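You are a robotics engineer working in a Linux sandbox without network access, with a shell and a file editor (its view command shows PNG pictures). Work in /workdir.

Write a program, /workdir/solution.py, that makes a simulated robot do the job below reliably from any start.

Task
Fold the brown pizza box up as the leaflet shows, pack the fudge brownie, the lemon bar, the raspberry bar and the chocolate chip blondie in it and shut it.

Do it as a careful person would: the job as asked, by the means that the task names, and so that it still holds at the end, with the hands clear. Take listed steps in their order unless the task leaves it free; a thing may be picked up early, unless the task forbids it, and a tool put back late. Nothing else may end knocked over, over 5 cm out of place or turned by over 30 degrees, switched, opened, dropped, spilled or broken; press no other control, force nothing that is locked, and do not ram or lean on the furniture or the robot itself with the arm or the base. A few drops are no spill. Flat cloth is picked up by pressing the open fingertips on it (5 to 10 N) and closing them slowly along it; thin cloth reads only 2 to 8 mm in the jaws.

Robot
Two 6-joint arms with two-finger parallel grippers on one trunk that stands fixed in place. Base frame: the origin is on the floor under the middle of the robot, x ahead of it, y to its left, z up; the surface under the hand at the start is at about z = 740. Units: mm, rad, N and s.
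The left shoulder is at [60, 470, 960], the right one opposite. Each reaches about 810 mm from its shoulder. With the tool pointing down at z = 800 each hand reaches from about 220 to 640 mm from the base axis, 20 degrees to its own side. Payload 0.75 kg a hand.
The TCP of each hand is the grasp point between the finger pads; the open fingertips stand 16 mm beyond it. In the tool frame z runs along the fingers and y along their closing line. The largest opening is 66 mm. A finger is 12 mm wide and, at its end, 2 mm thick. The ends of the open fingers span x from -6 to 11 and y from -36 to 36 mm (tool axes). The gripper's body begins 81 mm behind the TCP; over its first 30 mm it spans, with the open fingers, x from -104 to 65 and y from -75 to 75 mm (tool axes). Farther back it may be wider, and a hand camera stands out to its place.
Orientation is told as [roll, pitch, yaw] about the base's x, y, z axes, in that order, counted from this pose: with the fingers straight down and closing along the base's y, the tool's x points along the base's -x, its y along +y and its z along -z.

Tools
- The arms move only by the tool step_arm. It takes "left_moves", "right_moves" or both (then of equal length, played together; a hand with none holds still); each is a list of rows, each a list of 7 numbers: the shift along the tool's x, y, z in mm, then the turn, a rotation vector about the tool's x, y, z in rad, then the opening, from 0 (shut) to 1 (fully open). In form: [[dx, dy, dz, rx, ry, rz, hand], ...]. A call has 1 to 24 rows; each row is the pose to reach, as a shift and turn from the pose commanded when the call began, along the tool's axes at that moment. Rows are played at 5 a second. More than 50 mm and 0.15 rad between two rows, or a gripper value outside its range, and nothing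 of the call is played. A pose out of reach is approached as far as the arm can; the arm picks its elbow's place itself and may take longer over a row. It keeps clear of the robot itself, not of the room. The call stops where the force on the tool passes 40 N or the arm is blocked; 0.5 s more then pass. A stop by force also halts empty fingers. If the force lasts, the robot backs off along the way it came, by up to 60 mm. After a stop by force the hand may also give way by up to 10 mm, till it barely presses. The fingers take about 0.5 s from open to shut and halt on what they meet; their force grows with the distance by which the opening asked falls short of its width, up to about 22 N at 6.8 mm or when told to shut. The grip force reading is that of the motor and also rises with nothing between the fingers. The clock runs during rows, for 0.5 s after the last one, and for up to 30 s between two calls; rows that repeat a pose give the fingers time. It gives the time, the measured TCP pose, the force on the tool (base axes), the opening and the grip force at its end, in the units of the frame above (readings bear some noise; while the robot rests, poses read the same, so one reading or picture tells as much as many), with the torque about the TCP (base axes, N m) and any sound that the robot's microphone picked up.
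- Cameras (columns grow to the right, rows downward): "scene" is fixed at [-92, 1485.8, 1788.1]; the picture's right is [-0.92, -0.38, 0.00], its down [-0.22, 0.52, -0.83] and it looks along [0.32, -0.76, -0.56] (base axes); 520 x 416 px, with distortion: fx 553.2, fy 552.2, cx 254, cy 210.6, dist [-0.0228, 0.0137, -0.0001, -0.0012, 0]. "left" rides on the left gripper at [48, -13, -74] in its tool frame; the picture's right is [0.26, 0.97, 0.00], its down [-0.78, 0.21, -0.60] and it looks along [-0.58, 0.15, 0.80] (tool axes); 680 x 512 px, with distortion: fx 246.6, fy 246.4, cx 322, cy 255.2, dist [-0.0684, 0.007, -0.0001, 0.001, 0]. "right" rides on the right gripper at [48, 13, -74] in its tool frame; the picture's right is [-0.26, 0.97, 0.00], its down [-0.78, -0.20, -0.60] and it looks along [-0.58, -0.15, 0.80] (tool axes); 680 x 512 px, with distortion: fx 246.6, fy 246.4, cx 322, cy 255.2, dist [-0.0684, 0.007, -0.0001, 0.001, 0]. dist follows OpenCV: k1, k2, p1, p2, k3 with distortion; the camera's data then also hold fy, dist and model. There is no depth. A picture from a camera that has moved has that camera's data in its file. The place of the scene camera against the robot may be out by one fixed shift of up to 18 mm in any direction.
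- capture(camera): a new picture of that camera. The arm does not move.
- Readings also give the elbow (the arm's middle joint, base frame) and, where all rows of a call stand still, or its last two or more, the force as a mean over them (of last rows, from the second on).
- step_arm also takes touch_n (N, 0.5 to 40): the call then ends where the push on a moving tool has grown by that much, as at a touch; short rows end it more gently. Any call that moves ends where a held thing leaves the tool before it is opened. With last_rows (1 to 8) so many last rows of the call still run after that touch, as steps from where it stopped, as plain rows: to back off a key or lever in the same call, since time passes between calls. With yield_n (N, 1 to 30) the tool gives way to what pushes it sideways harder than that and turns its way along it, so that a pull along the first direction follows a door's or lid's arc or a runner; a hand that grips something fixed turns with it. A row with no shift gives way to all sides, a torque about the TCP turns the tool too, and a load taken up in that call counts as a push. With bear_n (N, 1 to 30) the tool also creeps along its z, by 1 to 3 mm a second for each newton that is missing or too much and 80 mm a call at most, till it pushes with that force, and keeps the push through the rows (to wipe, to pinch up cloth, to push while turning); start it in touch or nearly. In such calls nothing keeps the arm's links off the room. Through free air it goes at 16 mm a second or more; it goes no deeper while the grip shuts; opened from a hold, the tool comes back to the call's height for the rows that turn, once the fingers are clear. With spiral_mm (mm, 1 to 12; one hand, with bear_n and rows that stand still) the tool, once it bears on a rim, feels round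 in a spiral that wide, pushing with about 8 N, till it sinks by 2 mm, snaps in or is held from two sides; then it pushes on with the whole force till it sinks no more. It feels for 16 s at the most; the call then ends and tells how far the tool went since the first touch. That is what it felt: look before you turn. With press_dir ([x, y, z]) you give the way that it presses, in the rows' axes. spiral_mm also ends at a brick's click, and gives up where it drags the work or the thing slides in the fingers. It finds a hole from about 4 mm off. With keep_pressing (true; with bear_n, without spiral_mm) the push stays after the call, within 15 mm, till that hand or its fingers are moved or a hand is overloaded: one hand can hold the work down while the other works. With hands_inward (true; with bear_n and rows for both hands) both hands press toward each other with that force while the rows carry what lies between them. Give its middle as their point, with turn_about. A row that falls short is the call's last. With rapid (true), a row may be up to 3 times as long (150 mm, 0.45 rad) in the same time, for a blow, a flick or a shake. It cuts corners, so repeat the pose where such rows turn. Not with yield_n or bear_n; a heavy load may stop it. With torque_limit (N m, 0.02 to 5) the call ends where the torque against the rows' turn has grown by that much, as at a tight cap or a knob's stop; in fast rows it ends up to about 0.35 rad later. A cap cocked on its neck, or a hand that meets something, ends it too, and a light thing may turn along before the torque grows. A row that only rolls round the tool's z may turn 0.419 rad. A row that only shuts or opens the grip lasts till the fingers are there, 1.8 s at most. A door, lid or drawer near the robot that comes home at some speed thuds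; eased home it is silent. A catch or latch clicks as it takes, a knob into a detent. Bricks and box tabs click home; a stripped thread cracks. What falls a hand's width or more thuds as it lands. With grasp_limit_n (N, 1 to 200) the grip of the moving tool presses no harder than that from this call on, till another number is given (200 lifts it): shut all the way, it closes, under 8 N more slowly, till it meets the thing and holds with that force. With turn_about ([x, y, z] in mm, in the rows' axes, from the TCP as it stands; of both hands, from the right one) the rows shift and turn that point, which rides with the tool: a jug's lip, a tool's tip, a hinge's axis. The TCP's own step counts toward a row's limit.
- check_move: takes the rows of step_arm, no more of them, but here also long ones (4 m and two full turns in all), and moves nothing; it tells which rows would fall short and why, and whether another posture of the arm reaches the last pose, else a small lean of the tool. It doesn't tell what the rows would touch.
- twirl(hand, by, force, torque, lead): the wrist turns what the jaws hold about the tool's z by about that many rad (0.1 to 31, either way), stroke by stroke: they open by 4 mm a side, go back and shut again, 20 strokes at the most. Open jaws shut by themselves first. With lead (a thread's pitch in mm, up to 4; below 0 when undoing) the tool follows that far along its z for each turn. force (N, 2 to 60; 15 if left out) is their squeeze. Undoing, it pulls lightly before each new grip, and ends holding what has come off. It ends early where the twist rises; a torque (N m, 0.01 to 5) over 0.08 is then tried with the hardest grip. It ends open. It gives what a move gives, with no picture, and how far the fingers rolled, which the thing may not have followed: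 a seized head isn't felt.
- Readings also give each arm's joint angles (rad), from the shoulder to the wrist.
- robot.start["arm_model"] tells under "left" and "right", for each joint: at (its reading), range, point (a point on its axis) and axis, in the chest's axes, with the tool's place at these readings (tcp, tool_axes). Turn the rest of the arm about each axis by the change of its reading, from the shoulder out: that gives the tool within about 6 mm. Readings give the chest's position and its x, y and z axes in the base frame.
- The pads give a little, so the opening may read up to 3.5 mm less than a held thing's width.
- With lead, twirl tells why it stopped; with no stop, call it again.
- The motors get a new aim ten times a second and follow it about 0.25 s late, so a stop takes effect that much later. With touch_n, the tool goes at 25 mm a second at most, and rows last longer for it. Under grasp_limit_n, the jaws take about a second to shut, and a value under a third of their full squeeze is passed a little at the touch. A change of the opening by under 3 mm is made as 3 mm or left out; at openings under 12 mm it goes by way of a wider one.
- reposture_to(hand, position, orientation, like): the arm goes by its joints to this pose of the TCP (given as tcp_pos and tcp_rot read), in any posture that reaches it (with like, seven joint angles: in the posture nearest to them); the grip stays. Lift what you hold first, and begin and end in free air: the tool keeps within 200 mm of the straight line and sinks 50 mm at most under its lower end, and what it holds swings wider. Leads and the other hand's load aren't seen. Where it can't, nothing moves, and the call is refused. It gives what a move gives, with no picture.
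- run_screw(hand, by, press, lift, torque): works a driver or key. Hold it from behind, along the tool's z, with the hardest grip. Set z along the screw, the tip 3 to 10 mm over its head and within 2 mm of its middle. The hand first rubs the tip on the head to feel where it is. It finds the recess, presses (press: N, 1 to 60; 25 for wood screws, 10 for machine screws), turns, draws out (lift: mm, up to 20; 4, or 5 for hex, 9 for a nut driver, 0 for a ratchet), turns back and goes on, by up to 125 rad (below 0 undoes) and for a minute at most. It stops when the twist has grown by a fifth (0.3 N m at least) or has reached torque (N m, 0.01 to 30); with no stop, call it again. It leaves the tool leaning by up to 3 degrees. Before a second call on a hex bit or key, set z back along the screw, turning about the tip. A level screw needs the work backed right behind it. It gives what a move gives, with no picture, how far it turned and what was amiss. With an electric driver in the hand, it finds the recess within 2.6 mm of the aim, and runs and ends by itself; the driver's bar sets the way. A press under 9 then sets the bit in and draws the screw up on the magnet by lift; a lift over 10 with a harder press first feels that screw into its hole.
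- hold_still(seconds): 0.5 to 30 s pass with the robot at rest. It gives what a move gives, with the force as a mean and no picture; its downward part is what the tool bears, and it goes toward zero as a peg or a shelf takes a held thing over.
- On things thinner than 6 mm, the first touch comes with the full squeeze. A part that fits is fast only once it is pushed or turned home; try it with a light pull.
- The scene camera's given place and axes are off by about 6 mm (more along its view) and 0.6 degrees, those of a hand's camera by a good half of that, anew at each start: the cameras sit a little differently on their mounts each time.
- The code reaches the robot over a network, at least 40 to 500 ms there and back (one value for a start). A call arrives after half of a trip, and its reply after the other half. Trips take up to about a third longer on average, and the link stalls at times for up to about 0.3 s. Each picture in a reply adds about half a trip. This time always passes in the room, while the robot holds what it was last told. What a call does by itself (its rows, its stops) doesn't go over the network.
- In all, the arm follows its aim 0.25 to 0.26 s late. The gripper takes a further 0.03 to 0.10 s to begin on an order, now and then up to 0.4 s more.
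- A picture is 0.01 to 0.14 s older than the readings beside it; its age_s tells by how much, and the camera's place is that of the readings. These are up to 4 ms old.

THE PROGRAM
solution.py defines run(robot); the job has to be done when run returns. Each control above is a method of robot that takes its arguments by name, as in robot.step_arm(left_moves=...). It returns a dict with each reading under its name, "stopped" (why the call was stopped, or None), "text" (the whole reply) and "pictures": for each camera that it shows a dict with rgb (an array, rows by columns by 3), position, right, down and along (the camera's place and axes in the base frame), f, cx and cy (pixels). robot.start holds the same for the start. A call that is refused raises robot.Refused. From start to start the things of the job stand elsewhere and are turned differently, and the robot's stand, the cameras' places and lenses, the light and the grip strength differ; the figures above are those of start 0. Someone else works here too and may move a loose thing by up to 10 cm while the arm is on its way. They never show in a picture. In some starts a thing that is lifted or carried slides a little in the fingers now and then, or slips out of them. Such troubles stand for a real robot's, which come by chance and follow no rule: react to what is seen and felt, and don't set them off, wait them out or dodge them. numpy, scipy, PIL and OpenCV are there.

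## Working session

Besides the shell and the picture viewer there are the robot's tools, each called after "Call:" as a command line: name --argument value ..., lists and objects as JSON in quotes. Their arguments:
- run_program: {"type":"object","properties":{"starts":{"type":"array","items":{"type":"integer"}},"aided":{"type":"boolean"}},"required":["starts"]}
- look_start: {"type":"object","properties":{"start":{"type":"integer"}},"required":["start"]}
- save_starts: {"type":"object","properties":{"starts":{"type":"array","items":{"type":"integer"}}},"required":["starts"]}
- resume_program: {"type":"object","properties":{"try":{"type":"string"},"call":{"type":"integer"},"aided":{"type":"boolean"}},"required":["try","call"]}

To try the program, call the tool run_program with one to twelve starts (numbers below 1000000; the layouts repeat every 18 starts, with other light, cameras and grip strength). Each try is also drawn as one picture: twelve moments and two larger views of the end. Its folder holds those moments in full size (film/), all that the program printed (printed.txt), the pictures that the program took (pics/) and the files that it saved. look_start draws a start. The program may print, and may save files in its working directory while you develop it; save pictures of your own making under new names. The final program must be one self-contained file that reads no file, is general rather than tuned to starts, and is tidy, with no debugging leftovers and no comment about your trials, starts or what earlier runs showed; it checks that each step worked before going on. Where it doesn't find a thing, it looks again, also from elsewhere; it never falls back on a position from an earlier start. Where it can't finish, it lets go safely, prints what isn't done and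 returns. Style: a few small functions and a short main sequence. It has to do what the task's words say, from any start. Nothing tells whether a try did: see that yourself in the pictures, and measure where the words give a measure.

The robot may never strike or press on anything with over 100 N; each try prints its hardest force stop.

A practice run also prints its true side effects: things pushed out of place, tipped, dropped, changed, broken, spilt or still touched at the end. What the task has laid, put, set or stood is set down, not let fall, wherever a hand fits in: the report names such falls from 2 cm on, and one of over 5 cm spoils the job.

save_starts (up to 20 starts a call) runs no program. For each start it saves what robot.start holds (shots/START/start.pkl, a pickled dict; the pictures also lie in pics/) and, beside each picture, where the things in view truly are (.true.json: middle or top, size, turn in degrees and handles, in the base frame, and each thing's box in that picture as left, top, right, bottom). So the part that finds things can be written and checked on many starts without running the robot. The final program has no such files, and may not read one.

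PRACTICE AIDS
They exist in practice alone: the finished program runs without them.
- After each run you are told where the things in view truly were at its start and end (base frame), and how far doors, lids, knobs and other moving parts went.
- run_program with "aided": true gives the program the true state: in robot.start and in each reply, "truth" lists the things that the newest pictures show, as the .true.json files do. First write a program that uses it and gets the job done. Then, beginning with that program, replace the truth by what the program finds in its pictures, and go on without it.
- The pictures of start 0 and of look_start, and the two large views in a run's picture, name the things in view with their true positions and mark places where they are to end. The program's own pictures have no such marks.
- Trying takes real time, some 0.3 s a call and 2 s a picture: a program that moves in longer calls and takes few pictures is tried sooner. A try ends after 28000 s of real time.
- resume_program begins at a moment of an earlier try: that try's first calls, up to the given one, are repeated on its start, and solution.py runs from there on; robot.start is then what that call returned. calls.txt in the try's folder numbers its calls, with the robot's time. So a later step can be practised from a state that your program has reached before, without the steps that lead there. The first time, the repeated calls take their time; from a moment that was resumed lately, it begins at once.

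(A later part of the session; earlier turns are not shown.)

```bash
cd /workdir && cat src/arm.py src/room.py src/e4.py src/dev.py src/e1.py t36.py
```

```text
# ---------------------------------------------------------------- the arms
JOINTS = [0, 1, 3, 4, 5, 6]
# Likely size of an arm's errors: base (6), joint zeros (6), link lengths (15), camera mount (6).
ARM_ERROR = np.r_[[3.8] * 3, [0.33] * 3, 0.45, 0.35, 0.25, 1.5, 1.6, 1.9, [0.4] * 15, [2.8] * 3, [0.25] * 3]


class Chain:
    """An arm's kinematics, with given errors."""

    def __init__(self, model, chest, error=np.zeros(33)):
        base = pose(chest) @ nudged(error[:6])
        shifts = np.cumsum(np.r_[0, 0, 0, error[12:27]].reshape(6, 3), 0)
        self.axis = unit(np.array(model['axis'])[JOINTS]) @ base[:3, :3].T
        self.point = xf(base, np.array(model['point'])[JOINTS] + shifts)
        self.zero = np.array(model['at'])[JOINTS] - np.radians(error[6:12])
        self.limits = np.array(model['range'])[JOINTS].T
        self.home = base @ pose(model['tcp'] + shifts[-1], nearest_rotation(np.array(model['tool_axes']).T))
        self.camera_error = nudged(error[27:])

    def links(self, q):
        """The tool's pose, and each joint's axis with a point on it."""
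        turns = Rot.from_rotvec(self.axis * (q - self.zero)[:, None]).as_matrix()
        R, t, lines = np.eye(3), np.zeros(3), []
        for axis, point, turned in zip(self.axis, self.point, turns):
            lines.append((R @ axis, R @ point + t))
            t, R = t + R @ (point - turned @ point), R @ turned
        return (pose(t, R) @ self.home, *np.swapaxes(lines, 0, 1))

    def tool(self, q):
        return self.links(q)[0]

    def torques(self, q, force, point):
        """Joint torques (N m) to hold the arm up, and to exert a force at a point of the tool."""
        T, axis, on = self.links(q)
        masses = [(on[2], 2), (on[4], 5), (xf(T, -120 * Z), 6)]
        weight = sum((axis * np.cross(p - on, -9.81 * Z)).sum(1) * (np.arange(6) < n) for p, n in masses)
        return weight / 1000, (axis * np.cross(xf(T, point) - on, force)).sum(1) / 1000

    def solve(self, T, q):
        """The joint angles for a pose, starting from q; None if it is out of reach."""
        for _ in range(40):
            now, axis, on = self.links(q)
            miss = np.r_[T[:3, 3] - now[:3, 3], 200 * rotvec(T[:3, :3] @ now[:3, :3].T)]
            if norm(miss) < 0.02:
                break
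            J = np.c_[np.cross(axis, now[:3, 3] - on), 200 * axis].T
            step = np.linalg.solve(J.T @ J + 4 * np.eye(6), J.T @ miss)
            q = np.clip(q + step * min(1, 0.4 / abs(step).max()), *self.limits)
        return q if norm(miss) < 0.5 else None


class Arm:
    """Moves one hand to true poses, leading the command by what friction, weight and load take."""

    def __init__(self, robot, hand):
        self.robot, self.hand, self.other, self.clicks = robot, hand, None, 0
        self.model = robot.start['arm_model'][hand], robot.start['chest position']
        self.told = self.true = Chain(*self.model)
        self.mount = inv(self.told.home) @ camera_pose(robot.start['pictures'][hand])
        self.note(robot.start)
        self.q, self.lean, self.opening = self.q_read, np.zeros(6), self.gap
        self.force_asked, self.force_point, self.force_trim, self.height_trim = np.zeros(3), np.zeros(3), 0, 0
        self.command = self.aim()

    def note(self, reply):
        def read(name):
            return np.array(reply[f'{self.hand}_{name}'])

        self.reading = pose(read('tcp_pos'), Rot.from_euler('xyz', read('tcp_rot')).as_matrix() @ DOWN)
        joints = read('joint angles')[JOINTS]
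        solved = self.told.solve(self.reading, joints)
        self.q_read = joints if solved is None else solved
        self.force, self.moment = read('contact_force'), read('moment')
        self.gap, self.squeeze = float(read('finger_gap')), float(read('grasp_force'))
        self.clicks += reply.get('text', '').count('click')

    @property
    def T(self):
        return self.true.tool(self.q)

    def away(self, point):
        """The heading from the shoulder to a point."""
        return heading(point - self.true.point[1])

    def strain(self, tips, pointing):
        """How awkward it is to have the fingertips there: too far out, too near in, or the wrist too straight."""
        wrist = tips - 216 * pointing - self.true.point[1]
        out = norm(wrist[:, :2], axis=1)
        slope = np.arctan2(wrist[:, 2], out) - np.arccos(np.minimum(norm(wrist, axis=1) / 606, 1))
        forearm = np.c_[wrist[:, :2] * (np.cos(slope) / out)[:, None], np.sin(slope)]
        bend = np.degrees(np.arccos(np.clip((forearm * pointing).sum(1), -1, 1)))
        far = np.hypot(out - 302, wrist[:, 2] - 47) - 268
        near = np.maximum(310 - norm((tips - self.true.point[1])[:, :2], axis=1), 280 - tips[:, 0])
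        near = np.maximum(near, 270 - tips[:, 0] + 216 * pointing[:, 0] * (pointing[:, 2] > -0.6))
        return (np.array([far / 8, near / 10, (26 - bend) / 5]).clip(0) ** 2).sum(0)

    def aim(self, pushing=True):
        weight, load = self.told.torques(self.q, self.force_asked * pushing, self.force_point)
        friction = [3, 7.7, 5, 3.3, 4.5, 3.5] + abs(weight - load) * [0, 1.1, 0.7, 0, 0, 0]
        lead = [0, -2.2, -0.6, 0, 0, 0] - weight * [0, 2, 1.1, 10, 5.7, 0] + load * [5, 5.6, 3, 11, 7, 30]
        return pose(self.height_trim * pushing * Z) @ self.told.tool(self.q + (lead + self.lean * friction) / 1000)

    def halt(self):
        """Take it that the robot now holds the hand where it is, with no push."""
        self.q, self.lean = self.q_read, np.zeros(6)
        self.command = self.aim(pushing=False)

    def line(self, T, opening=None, step=20):
        """A straight path from where the hand is, as (pose, opening in mm) for each row."""
        start, opening = self.T, self.opening if opening is None else opening
        move = offset(inv(start) @ T)
        rows = int(max(norm(move[:3]) / step, norm(move[3:]) / 7)) + 1
        return [(between(start, T, (i + 1) / rows), opening) for i in range(rows)]

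    def joints_for(self, poses):
        """The joint angles for poses in a row; None if one is out of reach."""
        joints = [self.q]
        for T in poses:
            joints.append(self.true.solve(T, joints[-1]))
            if joints[-1] is None:
                return None
        return joints[1:]

    def commands(self, path):
        joints, commands, last = self.joints_for([T for T, _ in path]), [], self.command
        if not joints:
            raise Trouble(f'the {self.hand} hand cannot reach {path[-1][0][:3, 3].round()}')
        for q, (_, opening) in zip(joints, path):
            self.lean, self.q, self.opening = np.clip(self.lean + (q - self.q) / 0.002, -1, 1), q, opening
            aim = self.aim()
            move = offset(inv(last) @ aim)
            rows = int(max(norm(move[:3]) / 48, norm(move[3:]) / 8.3)) + 1
            commands += [(between(last, aim, (i + 1) / rows), opening) for i in range(rows)]
            last = aim
        return commands

    def rows(self, commands):
        moves = [(inv(self.command) @ T, opening) for T, opening in commands]
        self.command = commands[-1][0]
        return [np.r_[T[:3, 3], rotvec(T[:3, :3]), np.clip(opening / 66, 0, 1)].tolist() for T, opening in moves]

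    def follow(self, path, **options):
        return play({self: path}, **options)

    def go(self, T, opening=None, step=20, rest=0, **options):
        path = self.line(T, opening, step)
        return self.follow(path + path[-1:] * rest, **options)

    def load(self, force=(0, 0, 0), point=(0, 0, TIP)):
        """From the next move on, exert this force at this point of the tool."""
        self.force_asked, self.force_point = np.array(force, float), point
        self.force_trim *= any(force)
        self.height_trim *= any(force)

    def trim_height(self):
        """From the next move on, make up for the height by which the hand was off in the last one."""
        off = xf(self.T, self.force_point)[2] - xf(self.true.tool(self.q_read), self.force_point)[2]
        self.height_trim = np.clip(self.height_trim + 0.6 * off, -14, 14)

    def press(self, path, force, point=(0, 0, TIP), **options):
        """Follow a path while pushing; the downward push is trimmed by what is felt."""
        self.load(force + self.force_trim * Z, point)
        reply = self.follow(path, **options)
        if not reply['stopped']:
            self.force_trim += np.clip(0.7 * (force[2] + self.force[2]), -5, 5)
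        return reply

    def posture(self, T):
        """The joint angles with the least twisted wrist for a pose; None if it is out of reach."""
        swing = np.radians(self.away(T[:3, 3])) * self.true.axis[0, 2]
        seeds = [np.array([swing, 0.5, 1, roll, bend, -roll]) for roll in (0, -1.2, 1.2) for bend in (0.8, -0.6)]
        found = [q for q in (self.true.solve(T, seed) for seed in [self.q] + seeds) if q is not None]
        return min(found, key=lambda q: abs(q[3]) + abs(q[5]) + 0.1 * abs(q - self.q).sum(), default=None)

    def travel(self, T, tries=3):
        """Go by the joints through free air; this also puts the robot's aim in step with ours."""
        q, before = self.posture(T), (self.lean, self.q, self.command)
        if q is None or not tries:
            raise Trouble(f'the {self.hand} hand cannot reach {T[:3, 3].round()}')
        self.load()
        self.lean, self.q = np.clip(self.lean + (q - self.q) / 0.002, -1, 1), q
        self.command = self.aim()
        angles = Rot.from_matrix(self.command[:3, :3] @ DOWN).as_euler('xyz')
        try:
            take_in([self], self.robot.reposture_to(hand=self.hand, position=self.command[:3, 3].tolist(),
                                                    orientation=angles.tolist(), like=np.insert(q, 2, 0).tolist()))
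        except self.robot.Refused:
            print('   refused travel', self.hand, T[:3, 3])  #D
            self.lean, self.q, self.command = before
            self.rise(35)
            self.travel(T, tries - 1)

    def drawn_in(self, T):
        """The pose, shifted level toward the shoulder if it is too far out for its height."""
        wrist = xf(T, -200 * Z) - self.true.point[1]
        spare = np.sqrt(592 ** 2 - wrist[2] ** 2) / norm(wrist[:2]) - 1
        return pose(min(spare, 0) * wrist * (1, 1, 0)) @ T

    def rise(self, height=75, opening=None, step=14):
        self.load()
        self.go(self.drawn_in(pose(height * Z) @ self.T), opening, step)

    def view(self):
        """A picture from this hand, placed by the arm's true kinematics."""
        view = View(self.robot.capture(camera=self.hand)['pictures'][self.hand], self.hand)
        told = pose(self.reading[:3, 3], view.T[:3, :3] @ self.mount[:3, :3].T)
        q = self.told.solve(told, self.q_read)
        view.q = self.q_read if q is None else q
        view.T = self.camera(self.true, view.q)
        return view

    def camera(self, chain, q):
        return chain.tool(q) @ self.mount @ chain.camera_error


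def take_in(moved, reply):
    """Note a reply's readings; a stop leaves both arms aiming at where they are."""
    for arm in (moved[0], moved[0].other):
        arm.note(reply)
        if reply['stopped'] or f'{arm.hand} hand out of reach' in reply['text']:
            meant = arm.q
            arm.halt()
            arm.q = arm.q if arm in moved else meant
    extras(reply)  #D


def play(paths, **options):
    """Play the arms' paths together, up to a stop."""
    commands = {arm: arm.commands(path) for arm, path in paths.items()}
    count = max(map(len, commands.values()))
    for first in range(0, count, 24):
        rows = {f'{arm.hand}_moves': arm.rows((list_ + list_[-1:] * count)[first:min(first + 24, count)])
                for arm, list_ in commands.items()}
        reply = next(iter(paths)).robot.step_arm(**rows, **options)
        take_in(list(paths), reply)
        if reply['stopped']:
            break
    return reply


# ---------------------------------------------------------------- room to work in
def from_above(views, points, bias=4):
    """The colours of points (rows, columns, 3), mostly from the pictures that look straight down on them."""
    total, colour = 1e-15, 0
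    for view in views:
        pixels, rays = view.pixels(points), unit(points - view.T[:3, 3])
        weight = (rays[..., 2:] ** bias) * ((view.read(view.clear, pixels) > 0.99) & (rays @ view.T[:3, 2] > 0.3))[..., None]
        total = total + weight
        colour = colour + weight * np.stack([view.read(view.rgb[..., k], pixels) for k in range(3)], -1)
    return (colour / total).astype(np.float32)


def square(size):
    return np.ones((size, size), np.uint8)


def spread(spots, points, shift=1):
    return np.einsum('sij,nj->sni', spots[:, :3, :3], points) + shift * spots[:, None, :3, 3]


class Room:
    """The table's front edge, and how far each place is from the things that stand about."""

    CELLS = np.mgrid[100:800:4, -500:900:4, TABLE:TABLE + 1].T[0].swapaxes(0, 1)

    def __init__(self, views, box):
        colour = from_above(views, self.CELLS)
        green = colour[..., 1]
        bare = (colour.min(2) > 0.8 * colour.max(2)) & (green > 0.72)
        bare &= green > 0.9 * cv2.morphologyEx(green, cv2.MORPH_CLOSE, square(5))
        card = BLANK.flat_panel(xf(inv(box.base), self.CELLS).reshape(-1, 3)).reshape(bare.shape) >= 0
        card = cv2.dilate(card.astype(np.uint8), square(5)) > 0
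        x = self.CELLS[..., 0]
        ahead = ~card & (abs(self.CELLS[..., 1] - 200) < 400)
        self.edge = x[np.argmax((bare & ahead).sum(1) > 0.7 * ahead.sum(1)), 0]
        taken = (~bare & ~card & (x > self.edge + 24)).astype(np.uint8)
        _, label, stats, _ = cv2.connectedComponentsWithStats(taken)
        taken = cv2.morphologyEx(taken * (stats[label, cv2.CC_STAT_AREA] > 8), cv2.MORPH_CLOSE, square(9))
        taken |= np.maximum.accumulate(taken * (x > 500))
        self.gaps = 4 * (cv2.distanceTransform(1 - taken, cv2.DIST_L2, 5) - cv2.distanceTransform(taken, cv2.DIST_L2, 5))

    def clearance(self, points):
        cells = (points[..., :2] - self.CELLS[0, 0, :2]) / 4
        return map_coordinates(self.gaps, [cells[..., 0], cells[..., 1]], order=1, mode='nearest')

    def keep_free(self, point, radius):
        self.gaps = np.minimum(self.gaps, norm((self.CELLS - point)[..., :2], axis=2) - radius)

    def crowding(self, box, spots, shove=pose()):
        """How badly the card, lying at each spot and shoved along, crowds the things around it."""
        card = placed(BLANK.frames(np.eye(4), box.angles), BLANK.owner, BLANK.point)[BLANK.crease < 0][::3]
        card = card[card[:, 2] < 70]
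        return (14 - self.clearance(spread(spots, np.r_[card, xf(shove, card)])).min(1)).clip(0) ** 2 / 64

    def best_spot(self, box, touches, shove, turning):
        """The best spot near the box for touches (arm, tip, pointing), and how much bother it has and saves."""
        yaws = np.arange(-30, 31, 5) if turning else []
        spots = np.array([box.base] + [on_table(x, y, yaw) for x in range(320, 541, 10) for y in range(60, 341, 10)
                                       for yaw in [box.yaw, *yaws]])
        bother = self.crowding(box, spots, shove)
        bother += norm((spots - box.base) @ np.transpose([(0, -200, 0, 1), (0, 350, 0, 1)]), axis=1).mean(1) / 150
        for arm, tip, pointing in touches:
            tips = spread(spots, [tip])[:, 0]
            bother += arm.strain(tips, spread(spots, [pointing], 0)[:, 0])
            if tip[2] < 1:
                bother += (np.maximum(22 - self.clearance(tips), self.edge + 20 - tips[:, 0]).clip(0) / 5) ** 2
        for k in bother.argsort()[:60]:
            way = self.crowding(box, np.array([between(box.base, spots[k], t) for t in np.linspace(0, 1, 6)]))
            bother[k] += way.max() - max(way[0], way[-1])
        return spots[bother.argmin()], bother.min(), bother[0] - bother.min()


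PATIENCE = 1
def where(name):
    t = TRUTH[name]; return xf(inv(S['gauge']), np.array(t['centre'], float)) * (1, 1, 0) + BAR_TOP * Z, t['yaw'] + 90
def main():
    find_box(L, R, box)
    rb = R.robot
    def rep(tag, r, t):
        TR.append('%s>%.1f/%.1f%s(%.1f)' % (tag, r['right_finger_gap'], r['right_grasp_force'], '!' if r['stopped'] else '', CLOCK[0] - t))
        pass
    def jaw(gaps, dz=0, quiet=False, **k):
        t = CLOCK[0]; gaps = np.atleast_1d(gaps)
        r = rb.step_arm(right_moves=[[0, 0, dz * (i % 2 == 0 and i < len(gaps) - 1), 0, 0, 0, float(g) / 66] for i, g in enumerate(gaps)], **k)
        if not quiet: rep(f'{gaps[-1]:g}', r, t)
    def hold():
        t = CLOCK[0]; rep('h', rb.hold_still(seconds=0.6), t)
    def lift():
        t = CLOCK[0]; g = S['g'] / 66
        rep('L', rb.step_arm(right_moves=[[0, 0, -z, 0, 0, 0, g] for z in (8, 16, 24, 24, 16, 8, 3, 0)]), t)
    def grip(g, limit, rows=5):
        S['g'] = g; jaw([g] * rows, grasp_limit_n=limit); hold(); lift()
    V = dict(g=lambda: grip(0, 3), i=lambda: grip(39, 200), k=lambda: grip(37, 3), h=lambda: grip(0, 4.5), j=lambda: grip(38, 200))
    for name, count in (('raspberry bar', 4), ('fudge brownie', 2), ('lemon bar', 2)):
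        R.travel(R.drawn_in(at((500, -140, 1000), leaning(32, R.away(np.array((500, -140, 1000))), 160)))); R.go(R.T, 66, grasp_limit_n=200); R.view()
        middle = where(name)[0]; strain, toward, tilt = best_grip(R, *where(name), (20, 26, 32, 38))
        T = gripping(middle, toward, tilt, 2)
        print(name); R.travel(gripping(middle, toward, tilt, 40) @ pose(-85 * Z)); R.go(T @ pose(-30 * Z), 64); R.go(T, step=6)
        for v, f in V.items():
            for _ in range(count):
                TR.append(v + ':'); jaw([50, 50], quiet=True, grasp_limit_n=200); f(); flush(); jaw([56, 56], quiet=True, grasp_limit_n=200); R.opening = 56; R.travel(T)
        release(R); R.rise(60); flush()
import pickle, base64, time
np.set_printoptions(precision=1, suppress=True, linewidth=220)
import builtins
LOG = open('log.txt', 'w')
def print(*a): builtins.print(*a, file=LOG, flush=True)
TRUTH = {}; CALLS = 0; S = {}; CLOCK = [0]; TR = []; OUT = []
TN = {'front wall': 'front', 'wall top': 'top', 'inner wall': 'inner', 'back wall': 'back', 'lid': 'lid', 'lid flap': 'flap', 'left side': 'left', 'right side': 'right'}
class Counted:
    def __init__(s, r): s._r = r; s.start = r.start; s.Refused = r.Refused
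    def __getattr__(s, n):
        f = getattr(s._r, n)
        def g(**k):
            global CALLS
            r = f(**k); CALLS += 1; CLOCK[0] = r.get('time_s', CLOCK[0])
            for t in r.get('truth', []):
                m = t['name'].replace('brown pizza box', '').strip() or 'box'; TRUTH[TN.get(m, m.replace('lid wing', 'wing'))] = t
            return r
        return g
def short(n): return ''.join(w[0] for w in n.split()) if ' ' in n else n[:2]
def extras(r):
    e = [l for l in r['text'].split('\n') if not l.startswith(('left_', 'right_', 'time_s', 'chest', 'left joints', 'right joints', 'stops so far', 'hardest press')) and l]
    if e: flush(); print('   !', CALLS, str(e).replace('the commanded pose is now the measured one', '').replace('(the readings are from after the stop)', '').replace('approached as far as the arm can', '')[:200])
    if 'out of reach' in r['text']:
        OUT.append(1)
        if len(OUT) > 12: raise Trouble('too many out of reach')
def tangles(): return {n: t['now'] for n, t in TRUTH.items() if 'now' in t}
def flush():
    if TR: print('    ', ' '.join(TR)); TR.clear()
def trace(arm, tag):
    a = tangles(); old = S.get('ta', {}); S['ta'] = a
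    b = TRUTH.get('box'); p = np.r_[b['centre'][:2], b['yaw'], b['tilt']] if b else np.zeros(4); o = S.get('tp', p); S['tp'] = p
    if norm(p - o) > 3: tag += '<' + ','.join(f'{v:.0f}' for v in p - o) + '>'
    TR.append(f"{tag}[g{arm.gap:.0f} F{arm.force[2]:.0f} " + ','.join(f'{short(n)}{v:.0f}' for n, v in a.items() if abs(v - old.get(n, 0)) > 1.5) + ']')
def compare(box, views, tag=''):
    flush(); b = TRUTH.get('box'); a = tangles(); S['ta'] = a
    if b: S['tp'] = np.r_[b['centre'][:2], b['yaw'], b['tilt']]
    S['looks'] = S.get('looks', 0) + 1
    pickle.dump(dict(calls=CALLS, T=[(v.camera, v.T) for v in views], before=getattr(box, 'before', None), after=(box.base, box.angles, box.spread), truth=(b, a), gauge=S.get('gauge')), open(f'look_{CALLS:04d}.pkl', 'wb'))
    err = ''
    if b:
        G = S.get('gauge', np.eye(4)) @ box.base; err = f"err {G[:2, 3] - b['centre'][:2]} {heading(G[:3, 0]) - b['yaw']:.1f}" + (f" TILT{b['tilt']}" if b['tilt'] else '')
    print(f'{CALLS} {CLOCK[0]:.0f}s {tag}', box.base[:2, 3].round().astype(int), f'{box.yaw:.0f} sh{box.share:.2f}{box.alt}', err,
          ' '.join(f"{short(n)}{v:.0f}" + (f'({a[n]:.0f})' if n in a and abs(a[n] - v) > 2.5 else '') for n, v in zip(BLANK.names, box.angles) if (abs(v) > 2 or abs(a.get(n, 0)) > 2) and (box.spread[BLANK.names.index(n)] > 0.3 or abs(a.get(n, v) - v) > 4)))
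def gauge(box):
    b = TRUTH.get('box')
    if b: S['gauge'] = on_table(*b['centre'][:2], b['yaw']) @ inv(box.base); print('gauge', offset(inv(box.base) @ S['gauge'] @ box.base))
def mark(name):
    flush()
    st = dict(calls=CALLS, S=S, TRUTH=TRUTH, box={**box.__dict__, 'room': box.room and box.room.__dict__}, arms=[{k: (v.__dict__ if isinstance(v, Chain) else v) for k, v in a.__dict__.items() if k not in ('robot', 'other')} for a in (L, R)])
    pickle.dump(st, open(f'state_{name}.pkl', 'wb')); print('== mark', name, CALLS, f'{CLOCK[0]:.0f}s')
def run(robot):
    global CALLS, L, R, box
    robot = Counted(robot); box = Box()
    if RESUME:
        st = pickle.loads(base64.b64decode(RESUME)); CALLS = st['calls']; S.update(st['S']); TRUTH.update(st['TRUTH']); box.__dict__.update(st['box']); A = []
        if box.room: d = box.room; box.room = Room.__new__(Room); box.room.__dict__.update(d)
        for d in st['arms']:
            a = Arm.__new__(Arm); a.clicks = a.height_trim = 0; a.__dict__.update(d); a.robot = robot; A.append(a)
            for k in ('told', 'true'): c = Chain.__new__(Chain); c.__dict__.update(d[k]); setattr(a, k, c)
        L, R = A
    else: L, R = Arm(robot, 'left'), Arm(robot, 'right')
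    L.other, R.other = R, L
    try: main()
    except Trouble as t: flush(); print('TROUBLE', t)
    flush()
def bar_seen(name, middle, yaw, rough, share):
    t = TRUTH.get(name); G = S.get('gauge', np.eye(4)); p = xf(G, middle)
    TR.append(f"{name.split()[-2][:3]}({middle[0]:.0f},{middle[1]:.0f},{yaw:.0f} {rough:.2f}/{share:.2f}" + (f" e{p[0] - t['centre'][0]:.0f},{p[1] - t['centre'][1]:.0f},{(yaw - t['yaw']) % 180 - 90:.0f} z{t['centre'][2]:.0f})" if t else ')'))
PATIENCE = 2
def main():
    for name, step in JOB:
        if not attempt(step, L, R, box): return
from t30 import *
import os, sys
import glob
def state(d, name):
    st = pickle.load(open(f'{d}/state_{name}.pkl', 'rb')); b = Box(); b.__dict__.update(st['box']); r = Room.__new__(Room); r.__dict__.update(b.room); b.room = r
    return b, arms_of(d, name)
if __name__ == '__main__':
  for f in sorted(glob.glob('runs/*/state_find_box.pkl'), key=lambda f: int(f.split('start')[1].split('/')[0]) % 18):
    d = os.path.dirname(f); b, (L, R) = state(d, 'find_box'); line = f"{int(d.split('start')[1]) % 18:2d} ({b.base[0,3]:.0f},{b.base[1,3]:.0f},{b.yaw:.0f}) edge {b.room.edge:.0f}"
    for sx in (-1, 1):
        touches, shove = crease_needs(L, sx * 91.4 * X, sx * X, 53)
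        for turning in (0, 1):
            spot, left, saved = b.room.best_spot(b, touches + [(L, (0, 35, 24), -Z)], shove, turning)
            line += f" | {'LR'[sx > 0]}{turning} {left:5.1f} ({spot[0,3]:.0f},{spot[1,3]:.0f},{heading(spot[:3,0]):.0f})"
    sys.stdout.write(line + '\n')
```

```bash
cd /workdir && ls runs | tail -20 && for d in runs/122_* runs/123_*; do echo == $d; grep -E "^ +[a-z]:|bar$|brownie$|!" $d/log.txt | cut -c1-170 | head -48; done | head -150
```

```text
116_start24
117_start24
118_start24
119_start24
120_start24
121_start19
121_start21
121_start25
121_start26
121_start28
121_start29
121_start30
121_start31
121_start32
121_start34
122_start19
122_start32
123_start19
123_start30
123_start32
== runs/122_start19
lemon bar
     a: 43.6>44.0/0.4(1.1) 40.4>41.2/3.2(1.9) h>41.2/3.1(1.3) 40.4>41.2/3.8(1.1)
     a: 43.6>43.2/0.0(1.3) 40.4>39.0/18.9!(1.3) h>39.0/18.8(1.3) 40.4>39.0/18.7(1.1)
     a: 43.6>44.0/0.0(1.1) 40.4>41.2/2.9(1.5) h>41.2/3.2(1.3) 40.4>41.2/3.2(1.0)
     a: 43.6>43.2/0.1(1.0) 40.4>39.0/19.2!(1.5) h>39.0/19.3(1.2) 40.4>39.0/18.9(1.1)
     a: 43.6>44.0/0.1(1.2) 40.4>39.0/18.6!(1.6) h>39.0/19.4(1.3) 40.4>39.0/19.0(1.0)
     b: 40.4>40.5/1.7(1.1) h>39.0/19.1(1.3) 40.4>39.0/19.2!(1.0)
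     b: 40.4>39.0/18.9!(1.6) h>39.0/19.1(1.2) 40.4>39.0/18.9(1.1)
     b: 40.4>39.0/19.3!(1.6) h>39.0/19.0(1.3) 40.4>39.0/19.0(1.0)
     b: 40.4>41.2/3.6(2.0) h>41.2/3.4(1.3) 40.4>41.2/3.0(1.0)
     b: 40.4>39.0/18.4!(1.3) h>39.0/18.4(1.3) 40.4>39.0/18.3(1.1)
     c: 43.6>44.0/0.0(1.3) 40.4>41.2/3.3(1.0) h>41.2/3.5(1.3) 40.4>41.2/2.7(1.0)
     c: 43.6>43.2/0.0(1.2) 40.4>39.0/18.9!(2.0) h>39.0/19.0(1.3) 40.4>39.0/18.8(1.1)
     c: 43.6>44.0/0.1(1.1) 40.4>41.2/3.0(1.0) h>41.2/2.8(1.3) 40.4>41.2/3.3(1.1)
     c: 43.6>43.2/0.1(1.1) 40.4>39.0/18.7!(1.3) h>39.0/18.9(1.3) 40.4>39.0/18.2(1.0)
     c: 43.6>44.0/0.0(1.3) 40.4>41.2/2.9(1.0) h>41.2/3.3(1.3) 40.4>41.2/3.6(1.1)
     d: 40.4>39.0/18.7!(1.3) h>39.0/19.1(1.3) 40.4>39.0/17.9(1.0)
     d: 40.4>41.2/3.5(1.4) h>41.2/3.0(1.3) 40.4>41.2/2.5(1.1)
     d: 40.4>39.0/18.6!(1.5) h>39.0/19.0(1.3) 40.4>39.0/19.5(1.0)
     d: 40.4>39.0/18.7!(1.6) h>39.0/18.7(1.3) 40.4>39.0/19.3(1.1)
     d: 40.4>39.0/18.6!(1.6) h>39.0/19.3(1.3) 40.4>39.0/18.3(1.3)
     e: 40.4>40.8/12.2(1.3) h>39.0/18.9(1.2) 40.4>39.0/19.3!(1.1)
     e: 40.4>41.5/1.3(1.0) h>41.5/1.8(1.3) 40.4>41.5/1.8(1.1)
     e: 40.4>41.2/3.4(1.0) h>39.0/18.9(1.3) 40.4>39.0/18.7!(0.5)
     e: 40.4>41.5/1.4(1.1) h>41.5/1.5(1.3) 40.4>41.5/2.2(1.1)
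     e: 40.4>41.5/1.5(1.1) h>41.5/2.0(1.2) 40.4>41.5/2.0(1.1)
     f: 40.4>41.5/4.2(1.3) h>41.0/3.5(1.2) 40.4>41.0/3.3(1.1)
     f: 40.4>41.0/4.9(1.0) h>39.0/18.4(1.3) 40.4>39.0/19.0!(0.5)
     f: 40.4>41.0/4.0(1.1) h>41.0/4.5(1.2) 40.4>41.0/4.5(1.1)
     f: 40.4>41.0/4.2(1.1) h>41.0/4.3(1.3) 40.4>41.0/3.9(1.0)
     f: 40.4>42.8/0.1(1.0) h>39.0/18.3(1.3) 40.4>39.0/18.9(1.1)
fudge brownie
     a: 43.6>44.0/0.4(1.2) 40.4>40.5/0.4(1.5) h>40.5/0.9(1.3) 40.4>40.5/1.7(1.1)
     a: 43.6>43.5/0.1(1.1) 40.4>40.8/0.7(2.0) h>40.8/1.1(1.2) 40.4>40.8/1.1(1.0)
     b: 40.4>40.5/0.0!(1.1) h>40.8/1.1(1.3) 40.4>40.8/0.7(1.0)
     b: 40.4>41.0/0.8(1.8) h>40.8/0.2(1.2) 40.4>40.5/1.1(1.6)
     c: 43.6>43.5/0.3(1.1) 40.4>40.8/0.9(1.6) h>41.0/1.1(1.2) 40.4>41.0/1.2(1.1)
     c: 43.6>44.0/0.2(1.3) 40.4>40.5/0.5(1.6) h>40.8/0.8(1.2) 40.4>40.8/1.5(1.1)
     d: 40.4>40.8/1.0(1.9) h>40.8/1.0(1.3) 40.4>40.8/1.1(1.1)
     d: 40.4>40.5/0.1!(1.2) h>40.8/0.6(1.2) 40.4>40.8/0.3(1.1)
     e: 40.4>41.2/1.1(1.0) h>40.0/0.1(1.3) 40.4>40.5/1.7!(0.5)
     e: 40.4>41.0/0.8(1.1) h>40.8/0.7(1.2) 40.4>40.8/0.5(1.1)
     f: 40.4>39.8/1.8!(1.3) h>39.8/2.0(1.3) 40.4>39.8/1.4(1.1)
     f: 40.4>42.0/0.1(1.1) h>42.0/0.1(1.2) 40.4>42.0/0.5(1.1)
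== runs/122_start32
lemon bar
     a: 43.6>43.9/0.0(1.0) 40.4>41.4/3.4(1.4) h>41.4/3.2(1.1) 40.4>41.4/3.2(1.0)
     a: 43.6>43.5/0.0(1.0) 40.4>39.1/19.7!(1.9) h>39.1/20.3(1.1) 40.4>39.1/19.9(1.0)
     a: 43.6>43.2/0.0(1.4) 40.4>41.4/2.6(1.3) h>41.4/3.0(1.2) 40.4>41.4/2.7(1.0)
     a: 43.6>43.5/0.0(1.0) 40.4>41.2/2.9!(1.4) h>41.4/2.7(1.2) 40.4>41.4/2.7(1.0)
     a: 43.6>43.5/0.2(1.0) 40.4>39.1/19.9!(1.4) h>39.1/20.2(1.2) 40.4>39.1/19.9(0.9)
     b: 40.4>41.4/3.4(1.0) h>41.4/3.3(1.1) 40.4>41.4/2.7(1.0)
     b: 40.4>41.2/3.0!(1.6) h>41.4/3.1(1.1) 40.4>41.4/3.4(1.0)
     b: 40.4>40.7/8.6(0.8) h>39.1/20.7(1.1) 40.4>39.1/20.2!(0.4)
     b: 40.4>41.4/2.5(1.0) h>41.4/2.4(1.1) 40.4>41.4/2.9(1.0)
     b: 40.4>40.7/8.3(0.8) h>39.1/19.4(1.1) 40.4>39.1/20.4!(0.5)
     c: 43.6>43.2/0.1(1.2) 40.4>41.4/2.8(1.0) h>41.4/3.0(1.1) 40.4>41.4/2.8(0.9)
     c: 43.6>43.5/0.1(1.2) 40.4>39.1/20.1!(1.9) h>39.1/20.1(1.2) 40.4>39.1/20.4(0.9)
     c: 43.6>43.2/0.2(1.1) 40.4>41.4/3.2(1.0) h>41.4/3.0(1.1) 40.4>41.4/2.8(1.0)
     c: 43.6>43.5/0.1(0.9) 40.4>41.2/2.6!(1.4) h>41.4/2.5(1.2) 40.4>41.4/3.2(0.9)
     c: 43.6>43.5/0.2(1.2) 40.4>39.1/20.2!(1.4) h>39.1/20.3(1.2) 40.4>39.1/20.3(0.9)
     d: 40.4>41.4/3.3(1.4) h>41.4/3.0(1.1) 40.4>41.4/2.6(1.0)
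     d: 40.4>39.1/20.2!(1.5) h>39.1/20.1(1.1) 40.4>39.1/19.9(1.0)
     d: 40.4>41.4/2.7(1.4) h>41.4/2.9(1.1) 40.4>41.4/3.0(1.0)
     d: 40.4>41.2/1.2!(1.4) h>39.1/20.1(1.1) 40.4>39.1/20.3(1.0)
     d: 40.4>41.4/2.5(1.3) h>41.4/3.0(1.2) 40.4>41.4/3.5(0.9)
     e: 40.4>41.9/0.6(1.2) h>41.9/1.2(1.1) 40.4>41.9/0.8(1.0)
     e: 40.4>41.6/1.8(1.0) h>41.6/1.7(1.1) 40.4>41.6/2.0(1.0)
     e: 40.4>41.6/2.2(0.9) h>41.6/2.1(1.2) 40.4>41.6/2.1(0.9)
     e: 40.4>41.4/2.6(0.9) h>41.4/2.4(1.2) 40.4>41.4/2.4(0.9)
     e: 40.4>41.4/2.2(1.1) h>41.4/2.5(1.2) 40.4>41.4/2.3(1.0)
     f: 40.4>41.2/4.7(1.0) h>41.2/5.0(1.1) 40.4>41.2/4.8(1.0)
     f: 40.4>41.4/2.8(1.1) h>41.4/2.7(1.2) 40.4>41.4/3.0(0.9)
     f: 40.4>43.0/0.1(0.9) h>41.4/3.7(1.2) 40.4>41.4/3.5(0.9)
     f: 40.4>42.6/0.1(1.0) h>41.2/4.3(1.1) 40.4>41.2/3.8(1.0)
     f: 40.4>42.1/0.0(1.0) h>41.2/4.1(1.2) 40.4>41.2/4.6(1.0)
fudge brownie
     a: 43.6>43.9/0.0(1.2) 40.4>40.5/1.0!(1.1) h>40.5/0.6(1.2) 40.4>40.5/1.5(0.9)
     a: 43.6>43.5/0.1(1.2) 40.4>40.7/0.8(1.5) h>40.7/1.1(1.2) 40.4>40.7/1.1(0.9)
     b: 40.4>40.7/0.8(1.7) h>40.7/0.8(1.1) 40.4>40.7/1.1(1.0)
     b: 40.4>35.6/11.5(0.8) h>40.7/0.7(1.1) 40.4>40.7/0.4(1.0)
     c: 43.6>43.7/0.0(1.1) 40.4>40.5/0.7(1.5) h>40.7/0.6(1.2) 40.4>40.7/0.5(0.9)
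     c: 43.6>43.7/0.1(0.9) 40.4>39.6/2.3(1.0) h>39.3/1.7(1.1) 40.4>39.3/1.7(1.0)
     d: 40.4>40.5/0.1!(1.0) h>40.7/1.2(1.2) 40.4>40.7/0.7(0.9)
     d: 40.4>40.7/0.7(1.8) h>40.7/1.0(1.2) 40.4>40.7/1.7(0.9)
     e: 40.4>41.2/0.8(1.0) h>40.9/0.6(1.1) 40.4>40.9/0.1(1.0)
     e: 40.4>41.4/1.1(1.0) h>40.5/0.8(1.2) 40.4>40.5/1.4!(0.4)
     f: 40.4>40.0/1.4!(1.9) h>40.0/1.6(1.2) 40.4>40.0/1.4(0.9)
     f: 40.4>42.1/0.1(1.3) h>42.1/0.3(1.2) 40.4>42.1/0.1(0.9)
== runs/123_start19
raspberry bar
     g: 0>38.5/2.3(2.9) h>38.5/2.7(1.2) L>38.5/2.7(2.3)
     g: 0>38.0/3.0(2.8) h>38.0/3.1(1.2) L>38.0/2.8(2.3)
     g: 0>38.5/1.9(2.7) h>38.5/2.3(1.2) L>38.5/1.9(2.3)
     g: 0>38.5/1.5(2.5) h>38.5/1.9(1.2) L>38.5/1.7(2.3)
     i: 39>38.8/0.0!(1.7) h>38.8/0.2(1.2) L>38.8/0.1(2.3)
     i: 39>38.8/0.1(1.7) h>38.8/0.0(1.3) L>38.8/0.0(2.2)
     i: 39>38.8/0.1(1.9) h>38.8/0.1(1.2) L>38.8/0.4(2.3)
     i: 39>39.0/0.0(1.9) h>39.0/0.0(1.3) L>38.8/0.0(2.2)
     k: 37>37.0/0.1(2.2) h>37.0/0.0(1.3) L>37.0/0.2(2.6)
     k: 37>37.0/0.2(2.3) h>37.0/0.3(1.3) L>37.0/0.1(2.3)
     k: 37>37.0/0.1(2.3) h>37.0/0.1(1.3) L>37.0/0.7(2.2)
     k: 37>37.0/0.2(2.3) h>37.0/0.0(1.3) L>37.0/0.3(2.3)
     h: 0>33.5/4.6(3.2) h>33.5/4.1(1.2) L>33.5/5.5(2.3)
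     h: 0>33.5/3.9(2.7) h>33.5/3.6(1.3) L>33.5/4.1(2.2)
     h: 0>33.8/4.1(2.7) h>33.8/3.5(1.2) L>33.5/3.9(2.4)
     h: 0>34.0/2.9(2.5) h>34.0/2.7(1.2) L>34.0/2.6(2.3)
     j: 38>38.0/0.0(1.9) h>38.0/0.1(1.2) L>38.0/0.1(2.3)
     j: 38>38.0/0.0(1.9) h>38.0/0.1(1.3) L>38.0/0.1(2.2)
     j: 38>38.0/0.8(1.9) h>38.0/0.4(1.3) L>38.0/0.2(2.3)
     j: 38>38.0/0.0(1.8) h>38.0/0.1(1.3) L>38.0/0.2(2.3)
fudge brownie
     g: 0>38.8/2.5(2.8) h>38.8/3.1(1.4) L>38.8/2.5(2.2)
     g: 0>38.5/2.6(2.8) h>38.5/3.1(1.2) L>38.5/2.5(2.3)
     i: 39>39.0/0.2!(1.3) h>38.8/2.5(1.3) L>38.8/2.1(2.2)
     i: 39>39.2/0.0!(1.2) h>38.8/0.1(1.2) L>39.5/1.7(2.3)
     k: 37>38.2/2.7(2.8) h>38.2/3.3(1.3) L>38.2/2.5(2.2)
     k: 37>36.8/0.1!(2.9) h>38.0/2.3(1.2) L>38.0/2.7(2.3)
     h: 0>37.5/3.8(2.8) h>37.5/3.9(1.2) L>37.5/3.2(2.3)
     h: 0>37.5/3.4(2.4) h>37.5/4.4(1.3) L>37.5/3.3(2.5)
     j: 38>36.5/5.0!(1.7) h>36.5/4.2(1.2) L>36.5/5.3(2.3)
     j: 38>37.0/4.8!(1.7) h>37.0/4.7(1.2) L>36.8/4.4(2.3)
lemon bar
     g: 0>41.2/3.2(2.2) h>41.2/3.2(1.3) L>41.2/3.0(2.2)
     g: 0>41.5/3.0(2.3) h>41.5/3.0(1.3) L>41.2/2.3(2.2)
     i: 39>40.5/7.0(2.1) h>40.5/7.5(1.2) L>40.5/7.0(2.3)
     i: 39>40.5/7.4(2.0) h>40.5/7.0(1.3) L>40.5/6.5(2.3)
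     k: 37>41.0/4.4(2.5) h>41.0/4.1(1.2) L>41.2/2.8(2.3)
     k: 37>41.5/2.7(2.3) h>41.5/2.3(1.2) L>41.5/2.4(2.3)
     h: 0>41.0/4.5(2.3) h>41.0/4.1(1.3) L>41.0/4.1(2.2)
     h: 0>41.2/3.4(2.2) h>41.2/3.1(1.3) L>41.2/2.8(2.2)
     j: 38>40.0/10.1(2.1) h>40.0/10.2(1.2) L>40.0/9.4(2.3)
     j: 38>40.0/9.7(1.7) h>40.0/9.8(1.3) L>40.0/10.1(2.2)
== runs/123_start30
raspberry bar
     g: 0>38.2/3.1(2.9) h>38.4/2.8(1.5) L>38.2/3.1(2.6)
     g: 0>38.7/3.0(2.6) h>38.7/2.6(1.5) L>38.5/2.4(2.5)
     g: 0>37.8/3.1(3.2) h>37.6/4.0(1.5) L>37.6/4.0(2.5)
     g: 0>38.2/1.8(2.8) h>38.2/2.2(1.6) L>38.1/2.9(2.5)
     i: 39>38.1/3.0(2.3) h>38.1/2.7(1.5) L>37.9/2.4(2.5)
     i: 39>37.9/2.8(2.0) h>38.1/3.0(1.6) L>37.9/2.9(2.4)
     i: 39>38.1/3.4(2.1) h>38.1/2.8(1.5) L>37.9/2.6(2.6)
     i: 39>38.1/2.7(2.3) h>38.1/3.0(1.5) L>37.9/2.8(2.5)
     k: 37>38.2/2.8(2.8) h>38.2/2.8(1.6) L>38.2/2.4(2.5)
     k: 37>38.2/2.1(2.7) h>38.2/2.6(1.6) L>38.2/2.4(2.5)
     k: 37>38.2/2.2(2.6) h>38.2/2.8(1.5) L>38.2/2.7(2.5)
     k: 37>38.2/2.9(2.7) h>38.2/2.3(1.5) L>38.2/2.1(2.5)
     h: 0>37.4/4.3(2.8) h>37.4/3.7(1.5) L>37.2/3.6(2.6)
     h: 0>37.0/3.8(2.6) h>37.0/3.4(1.5) L>37.0/4.2(2.6)
```

```bash
cd /workdir; cat src/box.py src/geo.py | head -220
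```

```text
# ---------------------------------------------------------------- finding the box
TABLE = 740.0
EVERY_EDGE = np.ones(len(BLANK.owner), bool)


def on_table(x, y, yaw):
    return pose([x, y, TABLE], turn(Z, yaw))


def slide_to_fit(views, base, angles, span, swing):
    """Shift and turn the box on the table till card is where it should be and table is round it."""
    frames = BLANK.frames(base, angles)
    card = placed(frames, BLANK.face_owner, BLANK.face)
    around = xf(base, np.mgrid[-200:201:20, -270:440:20, 0:1].reshape(3, -1).T)
    tests = []
    for view in views:
        bare = around[np.isinf(BLANK.hits(frames, view.T[:3, 3], around).min(0))]
        tests.append((view, cv2.GaussianBlur((view.card - 0.5) * view.clear, (0, 0), 2.5),
                      xf(inv(base), np.r_[card, bare]), np.r_[np.ones(len(card)), -np.ones(len(bare))]))

    def score(B):
        return sum(view.read(image, view.pixels(xf(B, points))) @ signs for view, image, points, signs in tests)

    count = 4 if span > 60 else 2
    step = np.array([span, span, swing]) / count
    while step[0] > 2.5:
        moves = np.mgrid[(slice(-count, count + 1),) * 3].reshape(3, -1).T * step
        base = max((base @ pose([x, y, 0], turn(Z, yaw)) for x, y, yaw in moves), key=score)
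        step, count = step / 2, 2 if step[0] > 12 else 1
    return base


def fit_edges(views, base, angles, expected, spread, slack, reaches, chosen=EVERY_EDGE):
    """Refine the box's pose and creases on its edges; also how sure that is, and what share of them is found."""
    start, prior = base, 1 / np.r_[slack, spread] ** 2
    for reach in reaches:
        frames = BLANK.frames(base, angles)
        pivots = np.r_[[base[:3, 3]] * 3, placed(frames, np.arange(len(angles)), BLANK.hinge)]
        pins = np.radians(np.r_[base[:3, :3].T, placed(frames, np.arange(len(angles)), BLANK.axis, 0)])
        found = []
        for view in views:
            index, point, normal, outline, miss, strength = view.matches(frames, angles, chosen, reach)
            slope = np.stack([((view.pixels(point + 0.1 * e) - view.pixels(point)) * normal).sum(1) * 10
                              for e in (X, Y, Z)], 1)
            turning = np.einsum('nkj,nj->nk', np.cross(pins, point[:, None] - pivots), slope)
            turning[:, 3:] *= BLANK.moves[:, BLANK.owner[index]].T
            found.append((np.c_[slope @ base[:3, :3], turning], miss, strength > 0.3, outline))
        J, miss, good, outline = map(np.concatenate, zip(*found))
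        noise, change = np.where(outline, 1.15, 2.8), np.zeros(len(prior))
        for _ in range(3):
            weight = good / noise ** 2 / (1 + ((miss - J @ change) / (noise * (0.2 * reach + 0.3))) ** 2)
            sureness = J.T * weight @ J + np.diag(prior)
            pull = np.r_[offset(inv(base) @ start), expected - angles] * prior
            change = np.linalg.solve(sureness, J.T @ (weight * miss) + pull)
        base, angles = base @ nudged(change[:6]), angles + change[6:]
    return base, angles, sureness, (good & outline & (abs(miss) < 1.2)).sum() / max(outline.sum(), 80)


def scan_crease(views, base, angles, k, expected, spread):
    """The angle of crease k at which the panels that it carries best match the pictures."""
    def score(angle):
        tried = np.where(np.arange(len(angles)) == k, angle, angles)
        frames = BLANK.frames(base, tried)
        total = -2 * ((angle - expected) / spread) ** 2
        for view in views:
            _, _, pixel, normal, outline = view.edges(frames, tried, BLANK.moves[k, BLANK.owner])
            total += (view.strength(pixel, normal, outline, 2)[1].max(1) - 0.36) @ (1 + outline) + view.cover(frames) / 150
        return total

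    lowest = -50 if 'ear' in BLANK.names[k] else -3
    return max(np.arange(max(expected - 2.5 * spread, lowest), min(expected + 2.5 * spread, 130), 2.5), key=score)


class Box:
    """What is known of the box: the pose of its floor and the angle of each crease."""

    def __init__(self):
        self.base = self.spot = on_table(430, 220, 0)
        self.room = None
        self.angles, self.spread = np.zeros(len(BLANK.names)), np.full(len(BLANK.names), 0.2)

    def __getitem__(self, name):
        return self.angles[BLANK.names.index(name)]

    @property
    def yaw(self):
        return heading(self.base[:3, 0])

    def point(self, *local):
        return xf(self.base, local)

    def expect(self, name, angle=None, spread=8):
        k = BLANK.names.index(name)
        self.angles[k], self.spread[k] = self.angles[k] if angle is None else angle, spread

    def fit(self, views, span, swing, spread):
        """The box as pictures show it this near to where it was: (share of its edges found, pose, angles, their spread)."""
        slack, open_ = [30, 30, 0.6, 0.15, 0.15, 10], np.flatnonzero(spread > 6)
        base = slide_to_fit(views, on_table(*self.base[:2, 3], self.yaw), self.angles, span, swing)
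        settled = ~BLANK.moves[open_].any(0)[BLANK.owner]
        base, angles, _, _ = fit_edges(views, base, self.angles, self.angles, spread, slack, (10, 5, 3), settled)
        for k in 2 * sorted(open_, key=lambda k: -spread[k]):
            angles[k] = scan_crease(views, base, angles, k, self.angles[k], spread[k])
        base, angles, sureness, share = fit_edges(views, base, angles, self.angles, spread, slack, (5, 3, 2, 2))
        return share, base, angles, np.hypot(np.sqrt(np.diag(inv(sureness)))[6:], np.where(spread > 0.3, 3, 0))

    def locate(self, views):
        """Update from pictures, if the box is found in them. Where they fit badly, more may have changed."""
        self.before = self.base, self.angles.copy(), self.spread.copy()  #D
        doubt = np.where(self.spread > 0.3, np.maximum(self.spread, 16), self.spread)
        best = self.fit(views, 24, 8, self.spread)
        self.share = best[0]; self.alt = ''  #D
        for wider in ((130, 40, self.spread), (24, 8, doubt)):
            if best[0] < 0.7:
                best = max(best, self.fit(views, *wider), key=lambda fit: fit[0] + 0.08 * (fit is best))
                self.alt += f'>{best[0]:.2f}'  #D
        if best[0] > 0.55:
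            _, self.base, self.angles, self.spread = best
        return best[0] > 0.55


from contextlib import suppress

import cv2
import numpy as np
from numpy.linalg import inv, norm
from scipy.ndimage import map_coordinates
from scipy.optimize import least_squares
from scipy.spatial.transform import Rotation as Rot

# ---------------------------------------------------------------- geometry (mm and degrees)
X, Y, Z = np.eye(3)
DOWN = np.diag([-1., 1, -1])
TIP = 16.0


def sin(degrees):
    return np.sin(np.radians(degrees))


def cos(degrees):
    return np.cos(np.radians(degrees))


def unit(v):
    v = np.asarray(v, float)
    return v / norm(v, axis=-1, keepdims=True)


def heading(v):
    return np.degrees(np.arctan2(v[1], v[0]))


def pose(p=(0, 0, 0), R=np.eye(3)):
    T = np.eye(4)
    T[:3, :3], T[:3, 3] = R, p
    return T


def turn(axis, degrees):
    return Rot.from_rotvec(np.radians(degrees) * unit(axis)).as_matrix()


def rotvec(R):
    return Rot.from_matrix(R).as_rotvec()


def nudged(v):
    """The pose of a small shift (mm) and turn (degrees)."""
    return pose(v[:3], Rot.from_rotvec(np.radians(v[3:])).as_matrix())


def axes(z, y):
    z = unit(z)
    y = unit(y - z * (z @ y))
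    return np.c_[np.cross(y, z), y, z]


def at(p, R, local=(0, 0, TIP)):
    """The pose with these axes whose point `local` lies at p."""
    return pose(np.array(p, float) - R @ local, R)


def between(A, B, t):
    swing = Rot.from_rotvec(rotvec(A[:3, :3].T @ B[:3, :3]) * t).as_matrix()
    return pose(A[:3, 3] + (B[:3, 3] - A[:3, 3]) * t, A[:3, :3] @ swing)


def xf(T, points):
    return np.asarray(points, float) @ T[:3, :3].T + T[:3, 3]


def nearest_rotation(M):
    u, _, vt = np.linalg.svd(M)
    return u @ vt


def offset(T):
    """The shift (mm) and turn (degrees) of a pose."""
    return np.r_[T[:3, 3], np.degrees(rotvec(T[:3, :3]))]


def leaning(tilt, toward, spin=0):
    """Tool axes with the fingers tilted toward a heading; with no spin the camera is underneath."""
    return turn(Z, toward) @ turn(Y, -tilt) @ turn(Z, spin) @ DOWN


class Trouble(Exception):
    """A step could not be done."""
```

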